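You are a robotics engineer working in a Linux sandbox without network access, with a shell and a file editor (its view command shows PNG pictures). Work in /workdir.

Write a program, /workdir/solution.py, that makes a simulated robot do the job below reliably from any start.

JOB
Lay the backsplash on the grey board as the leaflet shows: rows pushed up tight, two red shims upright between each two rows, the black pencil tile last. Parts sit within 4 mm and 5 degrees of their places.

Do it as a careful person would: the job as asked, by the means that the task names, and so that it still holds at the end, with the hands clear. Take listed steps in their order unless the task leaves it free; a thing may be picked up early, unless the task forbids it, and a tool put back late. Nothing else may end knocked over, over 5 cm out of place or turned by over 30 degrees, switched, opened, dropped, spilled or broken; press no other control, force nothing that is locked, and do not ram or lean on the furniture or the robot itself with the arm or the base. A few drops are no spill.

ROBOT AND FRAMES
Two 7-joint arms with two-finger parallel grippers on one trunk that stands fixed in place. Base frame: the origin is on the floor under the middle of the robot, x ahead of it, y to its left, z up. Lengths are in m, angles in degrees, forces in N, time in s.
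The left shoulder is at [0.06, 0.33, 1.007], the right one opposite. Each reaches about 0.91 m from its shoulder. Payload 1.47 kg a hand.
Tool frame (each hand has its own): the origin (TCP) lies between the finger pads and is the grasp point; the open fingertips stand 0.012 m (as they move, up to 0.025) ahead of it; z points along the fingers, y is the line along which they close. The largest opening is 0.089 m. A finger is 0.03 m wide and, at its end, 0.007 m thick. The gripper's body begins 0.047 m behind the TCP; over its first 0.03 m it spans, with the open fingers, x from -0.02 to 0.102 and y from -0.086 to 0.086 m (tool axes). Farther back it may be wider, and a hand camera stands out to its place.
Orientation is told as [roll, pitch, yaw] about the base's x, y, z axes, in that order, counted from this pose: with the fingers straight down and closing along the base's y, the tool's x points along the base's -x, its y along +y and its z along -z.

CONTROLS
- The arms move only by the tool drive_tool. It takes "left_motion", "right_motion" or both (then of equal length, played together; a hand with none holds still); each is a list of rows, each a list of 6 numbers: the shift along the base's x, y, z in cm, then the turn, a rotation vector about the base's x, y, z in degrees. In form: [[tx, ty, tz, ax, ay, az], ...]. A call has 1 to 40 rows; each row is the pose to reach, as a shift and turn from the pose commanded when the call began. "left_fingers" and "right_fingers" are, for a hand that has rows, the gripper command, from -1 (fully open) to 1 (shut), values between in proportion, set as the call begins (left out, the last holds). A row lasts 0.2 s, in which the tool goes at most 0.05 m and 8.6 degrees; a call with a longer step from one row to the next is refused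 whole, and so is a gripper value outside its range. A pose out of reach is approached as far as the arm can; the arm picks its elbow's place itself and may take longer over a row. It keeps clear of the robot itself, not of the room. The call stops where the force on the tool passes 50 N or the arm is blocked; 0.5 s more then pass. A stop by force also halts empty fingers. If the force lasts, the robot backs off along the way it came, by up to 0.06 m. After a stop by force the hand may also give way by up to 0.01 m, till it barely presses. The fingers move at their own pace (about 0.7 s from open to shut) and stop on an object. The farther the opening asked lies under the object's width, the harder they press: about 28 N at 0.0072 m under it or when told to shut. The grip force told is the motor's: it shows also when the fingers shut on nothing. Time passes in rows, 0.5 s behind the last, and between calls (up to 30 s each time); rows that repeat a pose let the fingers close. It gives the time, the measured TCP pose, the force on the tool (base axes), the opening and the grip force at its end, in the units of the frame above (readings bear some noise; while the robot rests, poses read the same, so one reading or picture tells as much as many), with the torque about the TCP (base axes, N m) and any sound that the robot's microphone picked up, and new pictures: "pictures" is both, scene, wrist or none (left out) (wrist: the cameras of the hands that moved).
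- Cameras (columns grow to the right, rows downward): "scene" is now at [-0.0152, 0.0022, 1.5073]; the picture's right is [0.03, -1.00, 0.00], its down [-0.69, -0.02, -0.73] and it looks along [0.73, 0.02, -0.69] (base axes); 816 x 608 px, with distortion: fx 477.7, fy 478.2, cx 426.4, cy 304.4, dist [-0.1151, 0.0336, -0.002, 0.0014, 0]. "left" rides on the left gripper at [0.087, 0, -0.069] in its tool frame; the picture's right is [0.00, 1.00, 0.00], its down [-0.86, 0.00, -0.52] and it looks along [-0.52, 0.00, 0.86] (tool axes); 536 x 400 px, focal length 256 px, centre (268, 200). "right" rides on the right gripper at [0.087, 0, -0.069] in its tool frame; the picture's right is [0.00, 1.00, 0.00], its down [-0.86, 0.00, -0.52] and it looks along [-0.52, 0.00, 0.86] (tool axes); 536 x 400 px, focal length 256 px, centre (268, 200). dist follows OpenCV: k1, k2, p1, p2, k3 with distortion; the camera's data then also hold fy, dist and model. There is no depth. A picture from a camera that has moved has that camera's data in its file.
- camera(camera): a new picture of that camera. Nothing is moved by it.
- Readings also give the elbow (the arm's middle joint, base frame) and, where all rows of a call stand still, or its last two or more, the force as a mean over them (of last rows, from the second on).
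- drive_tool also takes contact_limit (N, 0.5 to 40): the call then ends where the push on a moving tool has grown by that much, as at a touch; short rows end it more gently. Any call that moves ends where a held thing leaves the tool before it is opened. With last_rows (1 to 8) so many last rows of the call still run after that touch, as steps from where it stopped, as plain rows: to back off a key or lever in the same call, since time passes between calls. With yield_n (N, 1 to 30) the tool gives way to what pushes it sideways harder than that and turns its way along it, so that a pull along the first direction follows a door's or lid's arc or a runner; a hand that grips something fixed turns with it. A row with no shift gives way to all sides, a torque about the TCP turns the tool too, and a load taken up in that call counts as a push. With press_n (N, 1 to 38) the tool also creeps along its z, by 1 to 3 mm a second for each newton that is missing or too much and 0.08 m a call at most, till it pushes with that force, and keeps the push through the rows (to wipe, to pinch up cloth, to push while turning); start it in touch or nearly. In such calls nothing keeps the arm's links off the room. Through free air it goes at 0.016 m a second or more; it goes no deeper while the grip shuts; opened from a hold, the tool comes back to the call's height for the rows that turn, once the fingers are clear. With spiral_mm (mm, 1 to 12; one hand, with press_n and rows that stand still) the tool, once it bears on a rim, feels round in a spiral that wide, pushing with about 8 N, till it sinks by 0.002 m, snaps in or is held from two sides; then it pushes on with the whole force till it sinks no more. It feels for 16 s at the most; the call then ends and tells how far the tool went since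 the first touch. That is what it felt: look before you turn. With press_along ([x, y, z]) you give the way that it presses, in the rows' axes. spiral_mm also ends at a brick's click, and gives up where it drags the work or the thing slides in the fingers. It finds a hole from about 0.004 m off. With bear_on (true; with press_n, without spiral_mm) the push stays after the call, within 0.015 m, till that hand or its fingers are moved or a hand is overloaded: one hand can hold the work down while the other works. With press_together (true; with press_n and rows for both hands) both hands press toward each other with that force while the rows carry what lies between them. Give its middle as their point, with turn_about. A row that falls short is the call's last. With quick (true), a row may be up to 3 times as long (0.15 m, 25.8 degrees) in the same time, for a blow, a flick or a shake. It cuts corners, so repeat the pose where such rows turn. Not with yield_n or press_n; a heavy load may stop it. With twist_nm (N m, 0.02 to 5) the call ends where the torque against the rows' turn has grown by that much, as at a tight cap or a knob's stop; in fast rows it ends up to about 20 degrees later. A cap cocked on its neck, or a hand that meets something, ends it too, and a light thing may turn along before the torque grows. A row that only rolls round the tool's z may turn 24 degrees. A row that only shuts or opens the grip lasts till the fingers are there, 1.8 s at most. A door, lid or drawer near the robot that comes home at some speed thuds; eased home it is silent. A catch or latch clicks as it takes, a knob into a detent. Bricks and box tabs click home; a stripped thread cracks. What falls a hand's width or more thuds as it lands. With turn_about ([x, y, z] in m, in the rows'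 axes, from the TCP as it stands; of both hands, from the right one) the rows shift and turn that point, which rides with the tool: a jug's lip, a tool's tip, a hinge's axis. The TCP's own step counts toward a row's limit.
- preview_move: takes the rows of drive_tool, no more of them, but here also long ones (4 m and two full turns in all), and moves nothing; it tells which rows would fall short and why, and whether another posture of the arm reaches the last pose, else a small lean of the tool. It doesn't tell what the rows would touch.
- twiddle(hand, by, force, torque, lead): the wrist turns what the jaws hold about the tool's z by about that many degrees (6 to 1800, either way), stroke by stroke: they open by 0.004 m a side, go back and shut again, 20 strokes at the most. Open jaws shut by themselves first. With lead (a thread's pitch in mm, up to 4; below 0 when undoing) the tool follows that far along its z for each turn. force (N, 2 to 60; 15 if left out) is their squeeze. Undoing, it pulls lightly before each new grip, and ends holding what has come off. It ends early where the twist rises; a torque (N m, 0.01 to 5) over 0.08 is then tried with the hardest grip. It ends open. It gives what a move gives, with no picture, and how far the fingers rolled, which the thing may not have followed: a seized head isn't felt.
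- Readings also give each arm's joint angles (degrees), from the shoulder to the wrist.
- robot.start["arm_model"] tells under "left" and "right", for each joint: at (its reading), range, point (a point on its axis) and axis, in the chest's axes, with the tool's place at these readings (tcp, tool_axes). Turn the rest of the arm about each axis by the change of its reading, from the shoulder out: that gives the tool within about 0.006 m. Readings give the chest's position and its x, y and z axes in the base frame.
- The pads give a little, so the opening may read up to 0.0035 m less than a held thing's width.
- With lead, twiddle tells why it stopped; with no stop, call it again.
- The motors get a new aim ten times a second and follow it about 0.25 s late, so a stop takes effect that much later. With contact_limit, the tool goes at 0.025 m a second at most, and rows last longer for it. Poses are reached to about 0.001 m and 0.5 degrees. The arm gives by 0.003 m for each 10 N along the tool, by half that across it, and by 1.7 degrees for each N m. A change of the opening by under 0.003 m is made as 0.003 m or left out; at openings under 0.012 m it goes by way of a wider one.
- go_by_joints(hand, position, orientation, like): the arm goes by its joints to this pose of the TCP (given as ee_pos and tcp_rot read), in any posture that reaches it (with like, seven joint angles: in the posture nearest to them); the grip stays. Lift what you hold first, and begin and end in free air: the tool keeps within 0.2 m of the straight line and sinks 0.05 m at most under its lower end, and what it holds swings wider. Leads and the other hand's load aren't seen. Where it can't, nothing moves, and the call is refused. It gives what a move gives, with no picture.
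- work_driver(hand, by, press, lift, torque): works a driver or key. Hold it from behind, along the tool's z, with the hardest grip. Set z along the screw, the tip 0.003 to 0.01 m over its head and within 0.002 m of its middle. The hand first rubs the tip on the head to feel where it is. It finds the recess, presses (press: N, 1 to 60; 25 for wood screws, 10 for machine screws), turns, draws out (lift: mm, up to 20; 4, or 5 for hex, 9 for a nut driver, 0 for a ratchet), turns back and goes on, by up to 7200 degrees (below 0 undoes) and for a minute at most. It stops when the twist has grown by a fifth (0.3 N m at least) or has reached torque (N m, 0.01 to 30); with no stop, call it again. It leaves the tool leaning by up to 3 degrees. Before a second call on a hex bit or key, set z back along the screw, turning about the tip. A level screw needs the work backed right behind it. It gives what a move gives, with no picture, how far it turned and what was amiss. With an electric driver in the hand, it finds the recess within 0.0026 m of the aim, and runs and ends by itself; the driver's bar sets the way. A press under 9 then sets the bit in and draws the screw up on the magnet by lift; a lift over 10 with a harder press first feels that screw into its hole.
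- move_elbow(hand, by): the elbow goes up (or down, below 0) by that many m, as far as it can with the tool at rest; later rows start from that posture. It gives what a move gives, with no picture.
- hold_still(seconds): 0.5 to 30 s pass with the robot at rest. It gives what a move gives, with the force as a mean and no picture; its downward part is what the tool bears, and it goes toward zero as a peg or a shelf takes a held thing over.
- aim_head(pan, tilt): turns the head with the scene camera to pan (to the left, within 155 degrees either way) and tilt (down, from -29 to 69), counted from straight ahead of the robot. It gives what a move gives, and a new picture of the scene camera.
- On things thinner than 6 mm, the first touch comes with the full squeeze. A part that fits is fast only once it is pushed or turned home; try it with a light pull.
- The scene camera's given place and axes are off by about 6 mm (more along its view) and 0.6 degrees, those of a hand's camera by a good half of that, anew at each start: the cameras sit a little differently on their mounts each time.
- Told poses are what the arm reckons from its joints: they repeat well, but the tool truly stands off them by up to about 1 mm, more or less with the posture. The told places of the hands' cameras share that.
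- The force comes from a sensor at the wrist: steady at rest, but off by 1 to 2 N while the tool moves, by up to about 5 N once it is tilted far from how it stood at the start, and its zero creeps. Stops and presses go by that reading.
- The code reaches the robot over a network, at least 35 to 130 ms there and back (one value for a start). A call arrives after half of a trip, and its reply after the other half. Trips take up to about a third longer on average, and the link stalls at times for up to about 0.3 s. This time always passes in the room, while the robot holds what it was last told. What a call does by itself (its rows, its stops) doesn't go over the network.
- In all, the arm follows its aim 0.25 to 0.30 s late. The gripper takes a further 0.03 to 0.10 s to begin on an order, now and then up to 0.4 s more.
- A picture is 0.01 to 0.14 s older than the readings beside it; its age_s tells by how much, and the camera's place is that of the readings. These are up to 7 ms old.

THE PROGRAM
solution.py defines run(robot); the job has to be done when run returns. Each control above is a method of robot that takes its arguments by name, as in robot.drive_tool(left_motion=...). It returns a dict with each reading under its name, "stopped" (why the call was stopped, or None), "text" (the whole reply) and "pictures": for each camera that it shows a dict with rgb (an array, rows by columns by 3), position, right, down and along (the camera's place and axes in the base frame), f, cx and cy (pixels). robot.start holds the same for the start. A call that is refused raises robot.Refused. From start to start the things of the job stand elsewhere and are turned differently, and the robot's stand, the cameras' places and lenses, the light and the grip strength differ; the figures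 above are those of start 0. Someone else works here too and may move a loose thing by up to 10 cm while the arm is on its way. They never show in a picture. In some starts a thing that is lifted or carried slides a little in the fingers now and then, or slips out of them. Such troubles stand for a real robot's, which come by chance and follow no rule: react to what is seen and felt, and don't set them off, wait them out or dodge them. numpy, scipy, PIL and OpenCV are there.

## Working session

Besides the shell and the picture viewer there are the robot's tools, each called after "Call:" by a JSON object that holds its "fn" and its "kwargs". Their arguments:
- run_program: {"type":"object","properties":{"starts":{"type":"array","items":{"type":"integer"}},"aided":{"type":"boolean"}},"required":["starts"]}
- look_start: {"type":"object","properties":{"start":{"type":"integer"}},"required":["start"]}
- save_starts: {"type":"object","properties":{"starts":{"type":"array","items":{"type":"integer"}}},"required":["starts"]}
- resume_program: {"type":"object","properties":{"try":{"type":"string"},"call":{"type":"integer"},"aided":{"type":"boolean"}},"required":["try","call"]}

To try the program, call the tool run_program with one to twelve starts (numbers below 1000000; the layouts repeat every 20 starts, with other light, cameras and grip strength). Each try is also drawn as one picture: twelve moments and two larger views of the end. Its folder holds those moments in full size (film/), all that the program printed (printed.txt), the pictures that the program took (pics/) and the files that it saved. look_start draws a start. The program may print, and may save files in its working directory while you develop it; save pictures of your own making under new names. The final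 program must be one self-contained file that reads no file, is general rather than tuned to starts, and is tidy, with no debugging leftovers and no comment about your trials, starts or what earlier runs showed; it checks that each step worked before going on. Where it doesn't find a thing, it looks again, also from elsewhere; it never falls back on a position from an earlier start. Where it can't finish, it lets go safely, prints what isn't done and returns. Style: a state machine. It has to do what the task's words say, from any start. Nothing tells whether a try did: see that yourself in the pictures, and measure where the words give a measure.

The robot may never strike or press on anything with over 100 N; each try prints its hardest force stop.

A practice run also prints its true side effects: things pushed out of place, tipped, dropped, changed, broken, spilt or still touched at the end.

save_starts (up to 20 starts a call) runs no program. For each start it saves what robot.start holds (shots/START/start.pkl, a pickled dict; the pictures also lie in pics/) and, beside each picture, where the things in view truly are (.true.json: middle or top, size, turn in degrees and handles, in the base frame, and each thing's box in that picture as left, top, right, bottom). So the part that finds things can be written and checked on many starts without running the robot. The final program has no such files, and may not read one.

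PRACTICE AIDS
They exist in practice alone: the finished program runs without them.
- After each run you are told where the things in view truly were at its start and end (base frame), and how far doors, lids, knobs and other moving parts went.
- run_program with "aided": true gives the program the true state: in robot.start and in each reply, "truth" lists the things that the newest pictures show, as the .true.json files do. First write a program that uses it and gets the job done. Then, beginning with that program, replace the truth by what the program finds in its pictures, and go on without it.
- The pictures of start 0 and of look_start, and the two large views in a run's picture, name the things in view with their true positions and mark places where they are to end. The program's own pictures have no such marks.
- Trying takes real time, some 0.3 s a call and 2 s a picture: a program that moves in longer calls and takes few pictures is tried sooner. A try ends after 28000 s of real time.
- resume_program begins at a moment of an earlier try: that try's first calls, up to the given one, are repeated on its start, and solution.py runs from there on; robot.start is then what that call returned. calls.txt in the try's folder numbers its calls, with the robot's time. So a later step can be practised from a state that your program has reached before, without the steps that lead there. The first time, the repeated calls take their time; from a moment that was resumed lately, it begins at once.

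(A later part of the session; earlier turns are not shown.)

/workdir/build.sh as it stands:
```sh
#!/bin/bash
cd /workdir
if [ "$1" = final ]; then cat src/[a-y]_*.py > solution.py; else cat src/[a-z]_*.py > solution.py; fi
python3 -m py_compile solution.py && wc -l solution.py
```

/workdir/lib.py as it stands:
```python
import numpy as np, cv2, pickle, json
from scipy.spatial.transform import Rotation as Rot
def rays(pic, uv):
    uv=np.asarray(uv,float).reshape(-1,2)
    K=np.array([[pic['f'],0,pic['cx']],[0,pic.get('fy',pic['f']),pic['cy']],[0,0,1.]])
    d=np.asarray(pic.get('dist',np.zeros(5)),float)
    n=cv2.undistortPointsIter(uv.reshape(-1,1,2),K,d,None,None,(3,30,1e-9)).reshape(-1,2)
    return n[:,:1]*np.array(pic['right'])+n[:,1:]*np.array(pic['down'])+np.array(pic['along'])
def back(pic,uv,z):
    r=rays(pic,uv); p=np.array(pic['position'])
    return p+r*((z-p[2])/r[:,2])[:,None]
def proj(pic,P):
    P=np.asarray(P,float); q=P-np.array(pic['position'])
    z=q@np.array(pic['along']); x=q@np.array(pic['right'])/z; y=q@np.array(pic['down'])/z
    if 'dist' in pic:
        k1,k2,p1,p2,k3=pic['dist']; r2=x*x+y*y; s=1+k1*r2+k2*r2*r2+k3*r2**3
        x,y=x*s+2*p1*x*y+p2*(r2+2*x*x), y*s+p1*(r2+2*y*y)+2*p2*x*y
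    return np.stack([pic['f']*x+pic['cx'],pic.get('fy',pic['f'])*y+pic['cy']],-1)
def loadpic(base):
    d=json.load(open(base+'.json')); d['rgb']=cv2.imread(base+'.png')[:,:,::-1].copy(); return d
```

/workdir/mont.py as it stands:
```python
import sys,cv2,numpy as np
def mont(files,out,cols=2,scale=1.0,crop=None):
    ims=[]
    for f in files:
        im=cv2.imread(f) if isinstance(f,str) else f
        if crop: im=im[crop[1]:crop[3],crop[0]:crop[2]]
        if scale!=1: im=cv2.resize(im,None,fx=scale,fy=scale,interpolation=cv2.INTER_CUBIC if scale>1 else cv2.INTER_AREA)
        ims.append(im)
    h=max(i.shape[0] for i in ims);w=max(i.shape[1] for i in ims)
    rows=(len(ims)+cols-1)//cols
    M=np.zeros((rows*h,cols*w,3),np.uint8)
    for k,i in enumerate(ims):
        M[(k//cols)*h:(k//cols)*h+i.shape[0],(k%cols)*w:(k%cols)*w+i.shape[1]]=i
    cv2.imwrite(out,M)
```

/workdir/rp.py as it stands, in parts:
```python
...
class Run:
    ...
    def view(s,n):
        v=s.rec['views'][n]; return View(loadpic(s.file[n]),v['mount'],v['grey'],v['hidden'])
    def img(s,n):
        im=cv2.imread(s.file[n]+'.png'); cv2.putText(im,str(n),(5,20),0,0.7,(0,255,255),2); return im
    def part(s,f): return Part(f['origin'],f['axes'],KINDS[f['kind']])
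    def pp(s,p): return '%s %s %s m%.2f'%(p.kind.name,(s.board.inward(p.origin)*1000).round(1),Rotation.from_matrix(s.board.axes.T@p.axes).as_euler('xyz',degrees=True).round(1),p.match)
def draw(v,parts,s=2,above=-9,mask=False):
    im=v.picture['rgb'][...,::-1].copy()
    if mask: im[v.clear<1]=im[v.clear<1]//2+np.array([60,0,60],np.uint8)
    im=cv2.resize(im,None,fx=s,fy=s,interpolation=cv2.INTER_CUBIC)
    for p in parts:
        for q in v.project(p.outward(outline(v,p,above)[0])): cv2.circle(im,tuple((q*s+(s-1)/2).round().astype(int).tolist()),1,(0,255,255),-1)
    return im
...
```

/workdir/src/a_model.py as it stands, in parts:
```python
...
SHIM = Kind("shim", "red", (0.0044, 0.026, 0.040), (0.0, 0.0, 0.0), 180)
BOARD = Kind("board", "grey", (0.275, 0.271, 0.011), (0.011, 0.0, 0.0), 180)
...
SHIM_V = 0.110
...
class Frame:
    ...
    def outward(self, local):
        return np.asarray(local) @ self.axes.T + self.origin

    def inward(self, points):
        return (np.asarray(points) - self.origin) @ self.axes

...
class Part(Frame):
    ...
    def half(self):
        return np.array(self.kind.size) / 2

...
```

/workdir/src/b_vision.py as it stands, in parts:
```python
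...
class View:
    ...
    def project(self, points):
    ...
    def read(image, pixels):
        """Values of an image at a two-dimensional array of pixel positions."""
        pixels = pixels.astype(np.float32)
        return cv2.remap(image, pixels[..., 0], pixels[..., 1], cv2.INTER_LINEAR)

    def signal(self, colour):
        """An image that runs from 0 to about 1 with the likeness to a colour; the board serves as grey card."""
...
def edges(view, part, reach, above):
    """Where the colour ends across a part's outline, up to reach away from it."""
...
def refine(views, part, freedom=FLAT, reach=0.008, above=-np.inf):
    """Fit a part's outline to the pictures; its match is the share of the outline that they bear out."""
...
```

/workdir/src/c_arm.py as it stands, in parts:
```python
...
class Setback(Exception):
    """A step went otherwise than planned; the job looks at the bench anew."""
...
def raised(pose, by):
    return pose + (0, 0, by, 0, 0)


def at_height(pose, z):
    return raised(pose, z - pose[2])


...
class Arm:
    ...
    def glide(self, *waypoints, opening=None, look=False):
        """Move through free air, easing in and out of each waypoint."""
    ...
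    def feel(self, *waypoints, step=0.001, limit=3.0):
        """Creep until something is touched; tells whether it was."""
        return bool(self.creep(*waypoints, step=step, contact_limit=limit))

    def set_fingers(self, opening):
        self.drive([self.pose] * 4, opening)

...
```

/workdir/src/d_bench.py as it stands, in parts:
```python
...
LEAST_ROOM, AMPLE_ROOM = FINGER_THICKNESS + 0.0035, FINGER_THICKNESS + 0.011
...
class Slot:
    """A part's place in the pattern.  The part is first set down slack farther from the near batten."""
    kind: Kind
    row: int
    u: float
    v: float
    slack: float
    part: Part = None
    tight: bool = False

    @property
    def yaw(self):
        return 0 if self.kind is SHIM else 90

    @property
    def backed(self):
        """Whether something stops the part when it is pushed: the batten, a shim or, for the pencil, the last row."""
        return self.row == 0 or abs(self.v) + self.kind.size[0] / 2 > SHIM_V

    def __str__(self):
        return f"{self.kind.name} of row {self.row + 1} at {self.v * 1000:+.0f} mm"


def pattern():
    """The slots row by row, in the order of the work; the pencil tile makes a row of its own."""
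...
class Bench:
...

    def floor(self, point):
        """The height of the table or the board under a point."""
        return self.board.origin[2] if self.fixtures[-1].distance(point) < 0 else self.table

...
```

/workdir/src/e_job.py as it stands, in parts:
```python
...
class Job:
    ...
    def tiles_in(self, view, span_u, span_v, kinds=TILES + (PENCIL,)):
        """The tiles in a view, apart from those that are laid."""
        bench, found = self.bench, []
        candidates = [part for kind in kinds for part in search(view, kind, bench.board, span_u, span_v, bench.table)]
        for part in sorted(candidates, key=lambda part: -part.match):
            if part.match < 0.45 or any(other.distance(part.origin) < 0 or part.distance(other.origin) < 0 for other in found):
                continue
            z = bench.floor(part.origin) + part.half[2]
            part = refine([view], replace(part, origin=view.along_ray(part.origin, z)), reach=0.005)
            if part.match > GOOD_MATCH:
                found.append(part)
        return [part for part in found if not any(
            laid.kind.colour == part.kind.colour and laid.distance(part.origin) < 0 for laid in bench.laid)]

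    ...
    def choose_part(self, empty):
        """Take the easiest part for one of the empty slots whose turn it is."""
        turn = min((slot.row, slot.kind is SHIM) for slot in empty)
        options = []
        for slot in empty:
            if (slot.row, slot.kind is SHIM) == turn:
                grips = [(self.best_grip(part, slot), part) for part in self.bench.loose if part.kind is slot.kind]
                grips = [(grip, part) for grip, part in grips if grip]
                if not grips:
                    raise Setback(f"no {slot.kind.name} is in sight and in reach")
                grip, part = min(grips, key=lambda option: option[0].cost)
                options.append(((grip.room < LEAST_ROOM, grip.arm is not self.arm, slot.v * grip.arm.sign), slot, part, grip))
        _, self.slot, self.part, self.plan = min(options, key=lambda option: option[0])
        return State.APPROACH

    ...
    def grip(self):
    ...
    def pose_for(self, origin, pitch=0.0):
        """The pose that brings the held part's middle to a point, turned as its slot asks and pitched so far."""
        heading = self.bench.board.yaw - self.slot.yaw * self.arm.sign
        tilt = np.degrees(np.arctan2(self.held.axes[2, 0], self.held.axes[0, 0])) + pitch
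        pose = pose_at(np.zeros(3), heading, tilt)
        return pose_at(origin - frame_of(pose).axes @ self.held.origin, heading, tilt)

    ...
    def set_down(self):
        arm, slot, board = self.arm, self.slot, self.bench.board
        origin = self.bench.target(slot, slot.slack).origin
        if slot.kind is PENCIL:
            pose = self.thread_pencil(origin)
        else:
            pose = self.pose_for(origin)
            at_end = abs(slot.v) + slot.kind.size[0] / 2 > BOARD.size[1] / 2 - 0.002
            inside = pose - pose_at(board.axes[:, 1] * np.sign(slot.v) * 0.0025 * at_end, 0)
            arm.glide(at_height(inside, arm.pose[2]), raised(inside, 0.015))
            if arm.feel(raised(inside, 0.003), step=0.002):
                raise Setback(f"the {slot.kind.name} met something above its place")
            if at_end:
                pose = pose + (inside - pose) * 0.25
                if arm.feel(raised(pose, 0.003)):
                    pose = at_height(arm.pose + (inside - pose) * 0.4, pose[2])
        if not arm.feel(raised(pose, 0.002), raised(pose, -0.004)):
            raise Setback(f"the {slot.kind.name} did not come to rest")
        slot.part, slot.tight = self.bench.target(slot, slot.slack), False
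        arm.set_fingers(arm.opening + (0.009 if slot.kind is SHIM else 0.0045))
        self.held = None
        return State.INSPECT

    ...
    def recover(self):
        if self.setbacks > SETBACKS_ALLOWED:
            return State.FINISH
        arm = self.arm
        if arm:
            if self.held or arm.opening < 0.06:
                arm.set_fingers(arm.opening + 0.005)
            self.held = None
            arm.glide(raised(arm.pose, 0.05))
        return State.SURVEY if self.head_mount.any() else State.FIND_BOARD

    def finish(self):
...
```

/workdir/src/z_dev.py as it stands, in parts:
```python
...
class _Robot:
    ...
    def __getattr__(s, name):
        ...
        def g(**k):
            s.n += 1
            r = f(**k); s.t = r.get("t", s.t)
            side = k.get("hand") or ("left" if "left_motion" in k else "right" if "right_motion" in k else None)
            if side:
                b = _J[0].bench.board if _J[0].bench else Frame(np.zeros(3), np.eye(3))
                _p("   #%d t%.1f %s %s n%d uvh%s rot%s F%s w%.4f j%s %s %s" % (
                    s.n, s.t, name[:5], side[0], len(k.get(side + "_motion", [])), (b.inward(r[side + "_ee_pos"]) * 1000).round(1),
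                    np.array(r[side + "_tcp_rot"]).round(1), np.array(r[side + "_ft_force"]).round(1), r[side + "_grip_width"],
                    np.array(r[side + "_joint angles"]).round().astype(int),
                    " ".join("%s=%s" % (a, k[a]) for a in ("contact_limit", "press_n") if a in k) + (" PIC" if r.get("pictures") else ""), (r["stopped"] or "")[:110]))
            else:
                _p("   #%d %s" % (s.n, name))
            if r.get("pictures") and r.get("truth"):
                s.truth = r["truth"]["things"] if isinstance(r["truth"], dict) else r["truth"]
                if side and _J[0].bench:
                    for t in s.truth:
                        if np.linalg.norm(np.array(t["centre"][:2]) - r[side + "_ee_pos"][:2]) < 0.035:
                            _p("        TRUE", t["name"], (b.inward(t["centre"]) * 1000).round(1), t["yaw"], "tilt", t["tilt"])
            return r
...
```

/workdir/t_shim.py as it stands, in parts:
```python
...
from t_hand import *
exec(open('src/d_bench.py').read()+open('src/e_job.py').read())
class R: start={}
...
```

```bash
cd /workdir && python3 - <<'EOF'
s=open('src/d_bench.py').read()
s=s.replace('''    def floor(self, point):''','''    def lane(self, slot):
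        """The range of v within which a slot's tile fits between the battens and its laid neighbours."""
        low, high = -BOARD.size[1] / 2, BOARD.size[1] / 2
        for other in self.rows[slot.row]:
            if other.part and other is not slot and other.kind is not SHIM and slot.kind is not SHIM:
                v = self.board.inward(other.part.origin)[1]
                if other.v > slot.v:
                    high = min(high, v - other.part.half[0])
                else:
                    low = max(low, v + other.part.half[0])
        return low + slot.half_span, high - slot.half_span

    def floor(self, point):''')
s=s.replace('''    @property
    def backed(self):
        """Whether something stops the part when it is pushed: the batten, a shim or, for the pencil, the last row."""
        return self.row == 0 or abs(self.v) + self.kind.size[0] / 2 > SHIM_V
''','''    @property
    def half_span(self):
        """Half the part's extent along the row."""
        return max(self.kind.size[:2]) / 2

    @property
    def at_end(self):
        return abs(self.v) + self.half_span > SHIM_V

    @property
    def backed(self):
        """Whether something stops the part when it is pushed: the batten, a shim or, for the pencil, the last row."""
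        return self.row == 0 or self.at_end
''')
open('src/d_bench.py','w').write(s)
s=open('src/e_job.py').read()
s=s.replace("options.append(((grip.room < LEAST_ROOM, grip.arm is not self.arm, slot.v * grip.arm.sign), slot, part, grip))",
 "options.append(((not slot.at_end, grip.room < LEAST_ROOM, grip.arm is not self.arm), slot, part, grip))")
a=s.index("            pose = self.pose_for(origin)\n"); b=s.index("        if not arm.feel(raised(pose, 0.002)")
s=s[:a]+'''            low, high = self.bench.lane(slot)
            entry, pose = (self.pose_for(origin + board.axes[:, 1] * (np.clip(slot.v, low + margin, high - margin) - slot.v))
                           for margin in np.minimum((0.004, 0.0008), (high - low) / 2))
            arm.glide(at_height(entry, arm.pose[2]), raised(entry, 0.015))
            if arm.feel(raised(entry, 0.003), step=0.002):
                raise Setback(f"the {slot.kind.name} met something above its place")
            if not np.allclose(entry, pose) and arm.feel(raised(pose, 0.003)):
                pose = at_height(arm.pose + (entry - pose) * 0.3, pose[2])
'''+s[b:]
s=s.replace('''            if part.match < 0.45 or any(''','''            if sum(other.kind is part.kind for other in found) == sum(slot.kind is part.kind for slot in bench.slots):
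                continue
            if part.match < 0.45 or any(''')
s=s.replace('''        if arm:
            if self.held or arm.opening < 0.06:
                arm.set_fingers(arm.opening + 0.005)
            self.held = None
            arm.glide(raised(arm.pose, 0.05))
''','''        if arm:
            if self.held and abs(arm.opening - self.held.kind.size[1] + 0.001) < 0.003:
                z = self.plan.pose[2] + 0.065
                arm.glide(at_height(arm.pose, z), at_height(self.plan.pose, z), raised(self.plan.pose, 0.012))
                arm.feel(raised(self.plan.pose, -0.003))
            if arm.opening < 0.06:
                arm.set_fingers(arm.opening + 0.005)
            self.held = None
            arm.glide(raised(arm.pose, 0.05))
''')
open('src/e_job.py','w').write(s)
EOF
./build.sh
```

```text
1183 solution.py
```

Call:
{"fn": "run_program", "kwargs": {"starts": [2], "aided": true}}

```text
start 2: the program ran to its end; ended at 744 s after 307 calls; force stops 0; side effects: none; picture: runs/009_start2/film.png
truly, at the start (base frame, m): white tile middle [0.361, 0.232, 0.745], turned 10.0 degrees; green tile middle [0.35, -0.29, 0.745], turned -2.0 degrees; blue half tile middle [0.47, -0.304, 0.745], turned -7.0 degrees; green half tile middle [0.468, 0.391, 0.745], turned -16.0 degrees; white tile middle [0.509, 0.312, 0.745], turned 4.0 degrees; white tile middle [0.349, 0.418, 0.745], turned 14.0 degrees; tile shim middle [0.615, 0.362, 0.764], turned -90.0 degrees; tile shim middle [0.615, -0.218, 0.764], turned -90.0 degrees; blue tile middle [0.514, -0.406, 0.745], turned -14.0 degrees; white tile middle [0.37, 0.313, 0.745], turned -8.0 degrees; green half tile middle [0.55, -0.31, 0.745], turned 12.0 degrees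; tile shim middle [0.615, 0.3, 0.764], turned -90.0 degrees; tile shim middle [0.615, -0.28, 0.764], turned -90.0 degrees; white half tile middle [0.555, 0.384, 0.745], turned -8.0 degrees; blue tile middle [0.379, -0.408, 0.745], turned -32.0 degrees; white tile middle [0.533, 0.198, 0.745], turned 0.0 degrees
truly, at the end (base frame, m): white tile middle [0.345, 0.092, 0.756], turned -90.0 degrees; green tile middle [0.345, -0.018, 0.756], turned 90.0 degrees; blue half tile middle [0.345, -0.1, 0.756], turned 90.0 degrees; green half tile middle [0.396, 0.12, 0.756], turned -90.0 degrees; white tile middle [0.4, 0.038, 0.756], turned -90.0 degrees; white tile middle [0.454, -0.019, 0.756], turned -90.0 degrees; tile shim middle [0.361, 0.12, 0.763], turned -89.0 degrees; tile shim middle [0.426, -0.099, 0.771], turned -90.0 degrees; blue tile middle [0.45, 0.092, 0.756], turned 90.0 degrees; white tile middle [0.399, -0.072, 0.756], turned -90.0 degrees; green half tile middle [0.453, -0.1, 0.756], turned 90.0 degrees; tile shim middle [0.469, 0.121, 0.763], turned -88.0 degrees; tile shim middle [0.47, -0.099, 0.763], turned -90.0 degrees; white half tile middle [0.504, 0.117, 0.756], turned -90.0 degrees; blue tile middle [0.509, 0.037, 0.756], turned 90.0 degrees; white tile middle [0.504, -0.073, 0.756], turned -90.0 degrees
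  at call 296
Setback in APPROACH: the pencil tile is not where it was
  at call 301
Setback in APPROACH: the pencil tile is not where it was
  at call 306
Setback in APPROACH: the pencil tile is not where it was
Not done: pencil tile of row 5 at +0 mm
calls 307 t 743.8 setbacks 3
board [0.3208 0.0097 0.751 ] 0.13
```

```bash
cd /workdir; L=runs/009_start2/log.txt; n=$(grep -n "APPROACH \[shim" $L | head -1 | cut -d: -f1); sed -n "$n,+85p" $L | sed -E 's/ j\[[^]]*\]//; s/contact_limit/cl/; s/stopped in row/STOP/; s/\((left|right) hand\)//' | cut -c1-150
```

```text
APPROACH [shim of row 2 at +110 mm]
   #103 t259.5 drive l n19 uvh[293.5 350.8  90.4] rot[  0.3   0.4 179.9] F[-0.7 -0.7  0.5] w0.0544  PIC 
        TRUE tile shim [295.  351.7  13. ] -90.0 tilt 0
  seen shim uvh [295.5 351.3  13. ] rpy [0.  0.  2.5] m1.00 ('left', array([2.6423, 0.    ]), 0.018)
GRIP [shim of row 2 at +110 mm]
   #104 t261.1 drive l n5 uvh[295.3 350.9  62.3] rot[   0.3    0.4 -177.5] F[-0.7 -0.5  0.3] w0.0376  
   #105 t263.8 drive l n10 uvh[295.4 351.   40.6] rot[   0.3    0.4 -177.5] F[-0.7 -0.7  0.2] w0.0376 cl=4.0 
   #106 t265.4 drive l n4 uvh[295.4 351.   40.7] rot[   0.3    0.4 -177.5] F[-0.8 -0.6  0.5] w0.0260  
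  held shim uvh [295.5 350.8  13. ] rpy [0.  0.  2.5] m0.00 in tool [-0.1 -0.  27.7] [ 0.3 -0.4 -0.1]
CARRY [shim of row 2 at +110 mm]
   #107 t269.4 drive l n17 uvh[ 55.4 110.6  99. ] rot[   0.1    0.6 -179.9] F[-0.5 -0.5  0.2] w0.0260  PIC 
        TRUE green half tile [ 85.5 110.1   5. ] -90.0 tilt 0
        TRUE tile shim [ 55.5 111.2  72. ] -92.0 tilt 0
  held shim uvh [ 56.6 110.5  70.8] rpy [ 0.1  7.6 -0.3] m0.00 in tool [ 0.9 -0.  28.2] [ 0.2 -8.2  0.2]
SET_DOWN [shim of row 2 at +110 mm]
   #108 t271.1 drive l n5 uvh[ 49.8 110.2  62.7] rot[  0.    8.6 180. ] F[-0.6 -0.4  0.4] w0.0260  
   #109 t273.1 drive l n7 uvh[ 51.  110.2  51. ] rot[  0.1   8.6 180. ] F[-0.4 -0.6  0.4] w0.0260 cl=3.0 
   #110 t275.1 drive l n9 uvh[ 50.7 110.3  47.5] rot[  0.1   8.6 180. ] F[-0.6 -0.5  0.6] w0.0260 cl=3.0 STOP 7 : the force on the tool changed by as 
   #111 t276.8 drive l n4 uvh[ 50.7 110.3  47.4] rot[  0.1   8.6 180. ] F[-0.8 -0.6  0.4] w0.0352  
INSPECT [shim of row 2 at +110 mm]
   #112 t278.4 drive l n5 uvh[ 50.6 110.  107.9] rot[  0.1   8.6 180. ] F[-0.7 -0.7  0.3] w0.0352  PIC 
        TRUE tile shim [ 40.5 110.2  12. ] -89.0 tilt 90
  laid shim uvh [ 35.1 110.5   0.4] rpy [  0.1 -26.3   0.6] m1.00 err [-17.1   0.5   0.6]
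CHOOSE [shim of row 2 at +110 mm]
APPROACH [shim of row 2 at -110 mm]
   #113 t282.3 drive l n16 uvh[-20.1 410.1 268.8] rot[  0.4   0.3 179.7] F[-0.5 -0.5  0.4] w0.0352  
   #114 t285.9 drive r n15 uvh[ 294.1 -351.9   90.4] rot[  0.    0.6 180. ] F[-0.1  0.   0.5] w0.0564  PIC 
  seen shim uvh [ 294.7 -353.7   13. ] rpy [0.  0.  0.6] m1.00 ('right', array([0.6799, 0.    ]), 0.018)
GRIP [shim of row 2 at -110 mm]
   #115 t287.6 drive r n5 uvh[ 294.8 -353.8   62.4] rot[   0.     0.6 -179.5] F[-0.2  0.2  0.4] w0.0372  
   #116 t290.2 drive r n10 uvh[ 294.8 -353.5   40.3] rot[   0.     0.6 -179.5] F[-0.2  0.2  0.2] w0.0372 cl=4.0 
   #117 t292.2 drive r n4 uvh[ 294.8 -353.5   40.4] rot[   0.     0.6 -179.5] F[-0.1  0.1  0.3] w0.0260  
  held shim uvh [ 294.7 -353.5   13. ] rpy [0.  0.  0.6] m0.00 in tool [-0.4  0.  27.4] [ 0.  -0.6 -0.2]
CARRY [shim of row 2 at -110 mm]
   #118 t296.3 drive r n17 uvh[  55.2 -110.    99.6] rot[  0.1   0.9 179.9] F[-0.1  0.   0. ] w0.0260  PIC 
        TRUE blue half tile [  24.  -109.7    5. ] 90.0 tilt 0
  held shim uvh [  54.5 -110.    71.7] rpy [-0.1  3.  -0.1] m0.00 in tool [-1.1  0.  27.8] [-0.  -3.9 -0.1]
SET_DOWN [shim of row 2 at -110 mm]
   #119 t297.9 drive r n5 uvh[  54.6 -110.    63.3] rot[  0.1   4.3 179.9] F[-0.1  0.1  0.1] w0.0260  
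   #120 t300.0 drive r n7 uvh[  54.8 -110.    51.3] rot[  0.1   4.3 179.9] F[0.  0.2 0.2] w0.0260 cl=3.0 
   #121 t301.9 drive r n9 uvh[  54.5 -109.8   47.4] rot[  0.1   4.3 179.9] F[0.  0.2 0.1] w0.0260 cl=3.0 STOP 7 : the force on the tool changed by as 
   #122 t303.6 drive r n4 uvh[  54.5 -109.8   47.4] rot[  0.1   4.3 179.9] F[-0.2  0.2  0.1] w0.0352  
INSPECT [shim of row 2 at -110 mm]
   #123 t305.2 drive r n5 uvh[  54.4 -109.8  107.1] rot[  0.1   4.3 179.9] F[0.  0.2 0.1] w0.0352  PIC 
        TRUE blue half tile [  24.  -109.7    5. ] 90.0 tilt 0
  laid shim uvh [  49.  -110.4   20.1] rpy [ -1.9 -76.9   1.1] m1.00 err [-3.2 -0.4  1.1]
CHOOSE [shim of row 2 at -110 mm]
PUSH [white tile of row 2 at -82 mm]
   #124 t306.9 drive r n5 uvh[132.7 -82.4  77.5] rot[  -0.1    0.6 -179.7] F[-0.1  0.2  0.2] w0.0700  
   #125 t308.1 drive r n3 uvh[132.7 -82.8  37. ] rot[  -0.1    0.6 -179.7] F[0.  0.2 0.3] w0.0700  
   #126 t309.9 drive r n6 uvh[132.3 -82.9  22.2] rot[   0.     0.6 -179.7] F[-0.3  0.2  0.4] w0.0700 cl=4.0 
   #127 t314.4 drive r n19 uvh[118.  -82.6  22.7] rot[  -0.1    1.  -179.8] F[ 0.7  0.4 -0.2] w0.0700 cl=5.0 STOP 19 : the force on the tool changed b
   #128 t316.1 drive r n5 uvh[121.5 -82.9  74.4] rot[  -0.1    0.  -179.8] F[-0.2  0.2  0.1] w0.0700  
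  laid white tile uvh [ 79.4 -82.5   5. ] rpy [ 0.  0. 90.] m0.00 err [-0.  0.  0.]
CHOOSE [white tile of row 2 at -82 mm]
PUSH [green half tile of row 2 at +110 mm]
   #129 t320.3 drive r n18 uvh[ -21.4 -429.7  270.1] rot[  0.   -0.1 179.9] F[0.  0.2 0.1] w0.0700  
   #130 t323.9 drive l n15 uvh[132.2 110.3  77.6] rot[  0.4   0.3 179.7] F[-0.2 -0.7  0.3] w0.0260  
   #131 t325.2 drive l n3 uvh[132.1 110.6  43. ] rot[  0.4   0.3 179.7] F[-0.7 -0.9  0.4] w0.0260  
   #132 t327.0 drive l n6 uvh[132.  109.7  28.3] rot[  0.4   0.3 179.7] F[-0.5 -0.6  0.4] w0.0260 cl=4.0 
   #133 t331.4 drive l n19 uvh[115.4 110.   28.2] rot[  0.4   0.3 179.7] F[-0.2 -0.6  0.6] w0.0260 cl=5.0 
   #134 t333.1 drive l n5 uvh[118.3 110.   80.5] rot[  0.4   0.3 179.7] F[-0.2 -0.8  0.5] w0.0260  
  laid green half tile uvh [ 79.4 110.    5. ] rpy [ 0.  0. 90.] m0.00 err [0. 0. 0.]
CHOOSE [green half tile of row 2 at +110 mm]
PUSH [white tile of row 2 at +28 mm]
   #135 t334.5 drive l n4 uvh[131.8  27.3  77.6] rot[  0.4   0.2 179.7] F[-0.6 -0.6  0.7] w0.0695  
   #136 t335.7 drive l n3 uvh[132.7  27.7  36.7] rot[  0.4   0.2 179.7] F[-0.4 -0.8  0.7] w0.0695  
   #137 t337.5 drive l n6 uvh[132.9  27.9  21.5] rot[  0.4   0.2 179.8] F[-0.2 -0.7  0.4] w0.0695 cl=4.0 
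   #138 t341.0 drive l n14 uvh[120.   27.3  22.1] rot[  0.4   0.2 179.7] F[-0.4 -0.8  0.5] w0.0695 cl=3.5 
   #139 t342.6 drive l n5 uvh[123.9  27.6  73.3] rot[  0.4   0.3 179.8] F[-0.4 -0.5  0.5] w0.0695  
  laid white tile uvh [79.5 27.5  5. ] rpy [ 0.  0. 90.] m0.00 err [0.1 0.  0. ]
CHOOSE [white tile of row 2 at +28 mm]
CHECK [white tile of row 2 at +28 mm]
   #140 t344.2 drive l n5 uvh[ 85.3   0.1 150.4] rot[  0.2  20.2 179.7] F[-0.5 -0.4  0.7] w0.0000  PIC 
        TRUE white tile [80.3 28.1  5. ] -90.0 tilt 0
  check white tile uvh [23.8 82.7  5. ] rpy [ 0.   0.  89.2] m0.88 err [-1.2  0.2 -0.8]
  check green tile uvh [ 25.6 -29.7   5. ] rpy [ 0.   0.  89.3] m1.00 err [ 0.6 -2.2 -0.7]
  check blue half tile uvh [  26. -110.    5.] rpy [ 0.   0.  90.1] m0.73 err [ 1.  -0.   0.1]
  check green half tile uvh [ 76.2 110.5   5. ] rpy [ 0.   0.  89.4] m0.87 err [-3.2  0.5 -0.6]
  check white tile uvh [80.8 28.5  5. ] rpy [ 0.   0.  89.6] m1.00 err [ 1.4  1.  -0.4]
  check white tile uvh [ 79.2 -82.4   5. ] rpy [ 0.   0.  90.2] m0.97 err [-0.2  0.1  0.2]
  check shim uvh [ 31.5 105.4  20. ] rpy [28.4 15.3  2.9] m0.83 err [-20.7  -4.6   2.9]
  check shim uvh [  52.2 -110.1   20. ] rpy [ 0.3  1.  -1.3] m1.00 err [ 0.  -0.1 -1.3]
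CHOOSE [white tile of row 2 at +28 mm]
APPROACH [blue tile of row 3 at +82 mm]
   #141 t348.5 drive l n17 uvh[-20.1 410.4 268.4] rot[  0.3   0.6 179.6] F[-0.3 -0.7  0.6] w0.0000  
```

View /workdir/runs/009_start2/film.png

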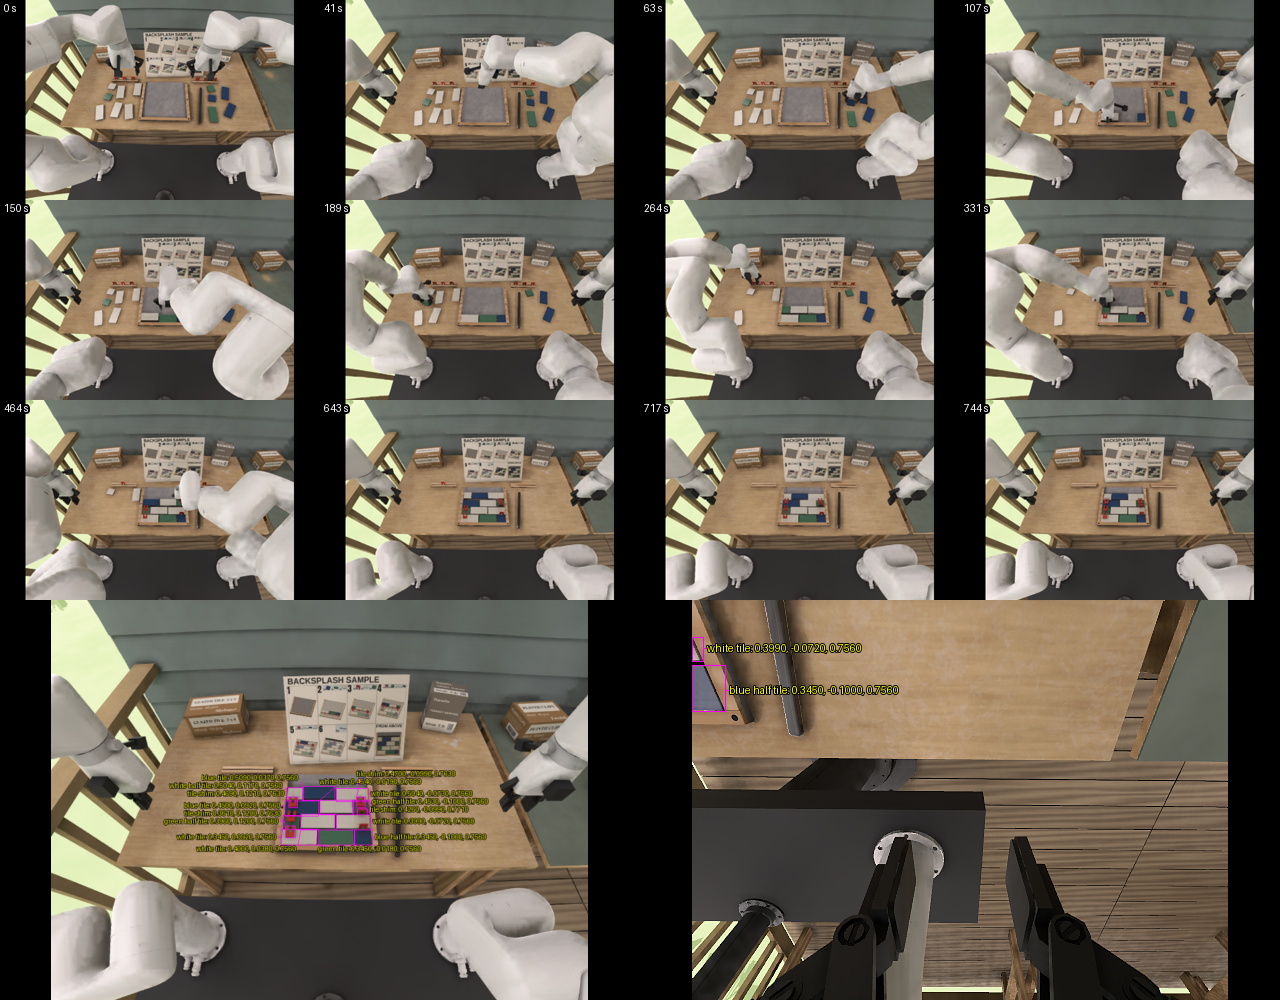

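```bash
cd /workdir && grep -A20 "^SURVEY" runs/009_start2/log.txt | grep -m6 "loose shim"; grep "loose pencil" runs/009_start2/log.txt; cat > t1.py <<'EOF'
from rp import *
R=Run('9'); 
v=R.view(296); f=[f for f in R.fits if f['views']==[296]][0]; p=refine([v],R.part(f)); print(R.pp(p))
e=edges(v,p,0.0015,-9); print(np.c_[e.points*1000,((v.project(p.outward(e.points))-e.pixels)*e.normals).sum(1),e.strengths,e.doubts][::3].round(1))
g=cv2.cvtColor((v.signal('black')*255).astype(np.uint8),cv2.COLOR_GRAY2BGR)
n=[k for k in R.rec['views'] if k<296][-1]
mont([draw(v,[p],3)[:800,600:1000],cv2.resize(g,None,fx=3,fy=3)[:800,600:1000],np.vstack([R.img(107),R.img(112)]),np.vstack([R.img(123),R.img(n)])],'v/a.png',4,0.85)
print((v.logs-v.grey)[100,250:290:2].round(2).T)
EOF
python3 t1.py
```

```text
  loose shim uvh [ 294.1 -289.9   13. ] rpy [0. 0. 0.] m1.00
  loose shim uvh [ 294.  -351.8   13. ] rpy [0. 0. 0.] m1.00
  loose shim uvh [ 295.  -228.3   13. ] rpy [0. 0. 0.] m1.00
  loose shim uvh [292.8 227.1  13. ] rpy [0. 0. 0.] m1.00
  loose shim uvh [293.3 288.8  13. ] rpy [0. 0. 0.] m1.00
  loose pencil tile uvh [ 100.1 -229.7   -3. ] rpy [ 0.   0.  -8.3] m0.99
  loose pencil tile uvh [ 100.9 -229.8   -3. ] rpy [ 0.   0.  -8.3] m0.99
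  loose pencil tile uvh [ 101.  -229.8   -3. ] rpy [ 0.   0.  -8.2] m1.00
pencil tile [ 100.4 -230.4   -3. ] [ 0.   0.  -7.8] m0.56
[[-131.5   -8.     2.3    3.5    0.2    0. ]
 [-104.3   -8.     2.3    3.5    0.6    0. ]
 [ -77.1   -8.     2.3    3.4    0.9    0. ]
 [ -49.9   -8.     2.3    2.9    1.     0. ]
 [ -22.7   -8.     2.3    2.7    1.1    0. ]
 [   4.5   -8.     2.3    2.4    1.5    0. ]
 [  31.7   -8.     2.3    0.9    0.8    0. ]
 [  58.9   -8.     2.3    1.9    1.5    0. ]
 [  86.2   -8.     2.3    1.3    1.2    0. ]
 [-131.5    8.     2.3    0.6    0.4    0. ]
 [-104.3    8.     2.3    0.7    0.5    0. ]
 [ -77.1    8.     2.3    0.6    0.6    0. ]
 [ -49.9    8.     2.3    1.     0.6    0. ]
 [ -22.7    8.     2.3    0.6    1.     0. ]
 [   4.5    8.     2.3    0.7    0.8    0. ]
 [  31.7    8.     2.3    1.4    1.1    0. ]
 [  58.9    8.     2.3    1.4    0.9    0. ]
 [  86.2    8.     2.3    1.8    0.6    0. ]
 [-131.7   -5.     7.1    3.5    0.     0. ]
 [-131.7   -0.7    7.1   -0.     0.5    0. ]
 [-131.7    3.6    7.1   -0.1    0.6    0. ]]
[[-0.23 -0.35  0.24 -0.36 -0.34 -0.33 -0.43 -0.48 -0.66 -0.77 -0.6  -0.71 -0.65 -0.57 -0.52 -0.66 -0.29 -0.44 -0.51 -0.41]
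 [-0.38 -0.48  0.22 -0.37 -0.33 -0.33 -0.4  -0.47 -0.63 -0.76 -0.57 -0.68 -0.63 -0.55 -0.51 -0.65 -0.33 -0.55 -0.68 -0.58]
 [-0.65 -0.7   0.19 -0.38 -0.34 -0.31 -0.39 -0.46 -0.63 -0.74 -0.56 -0.68 -0.63 -0.58 -0.55 -0.72 -0.44 -0.77 -0.92 -0.84]]
```

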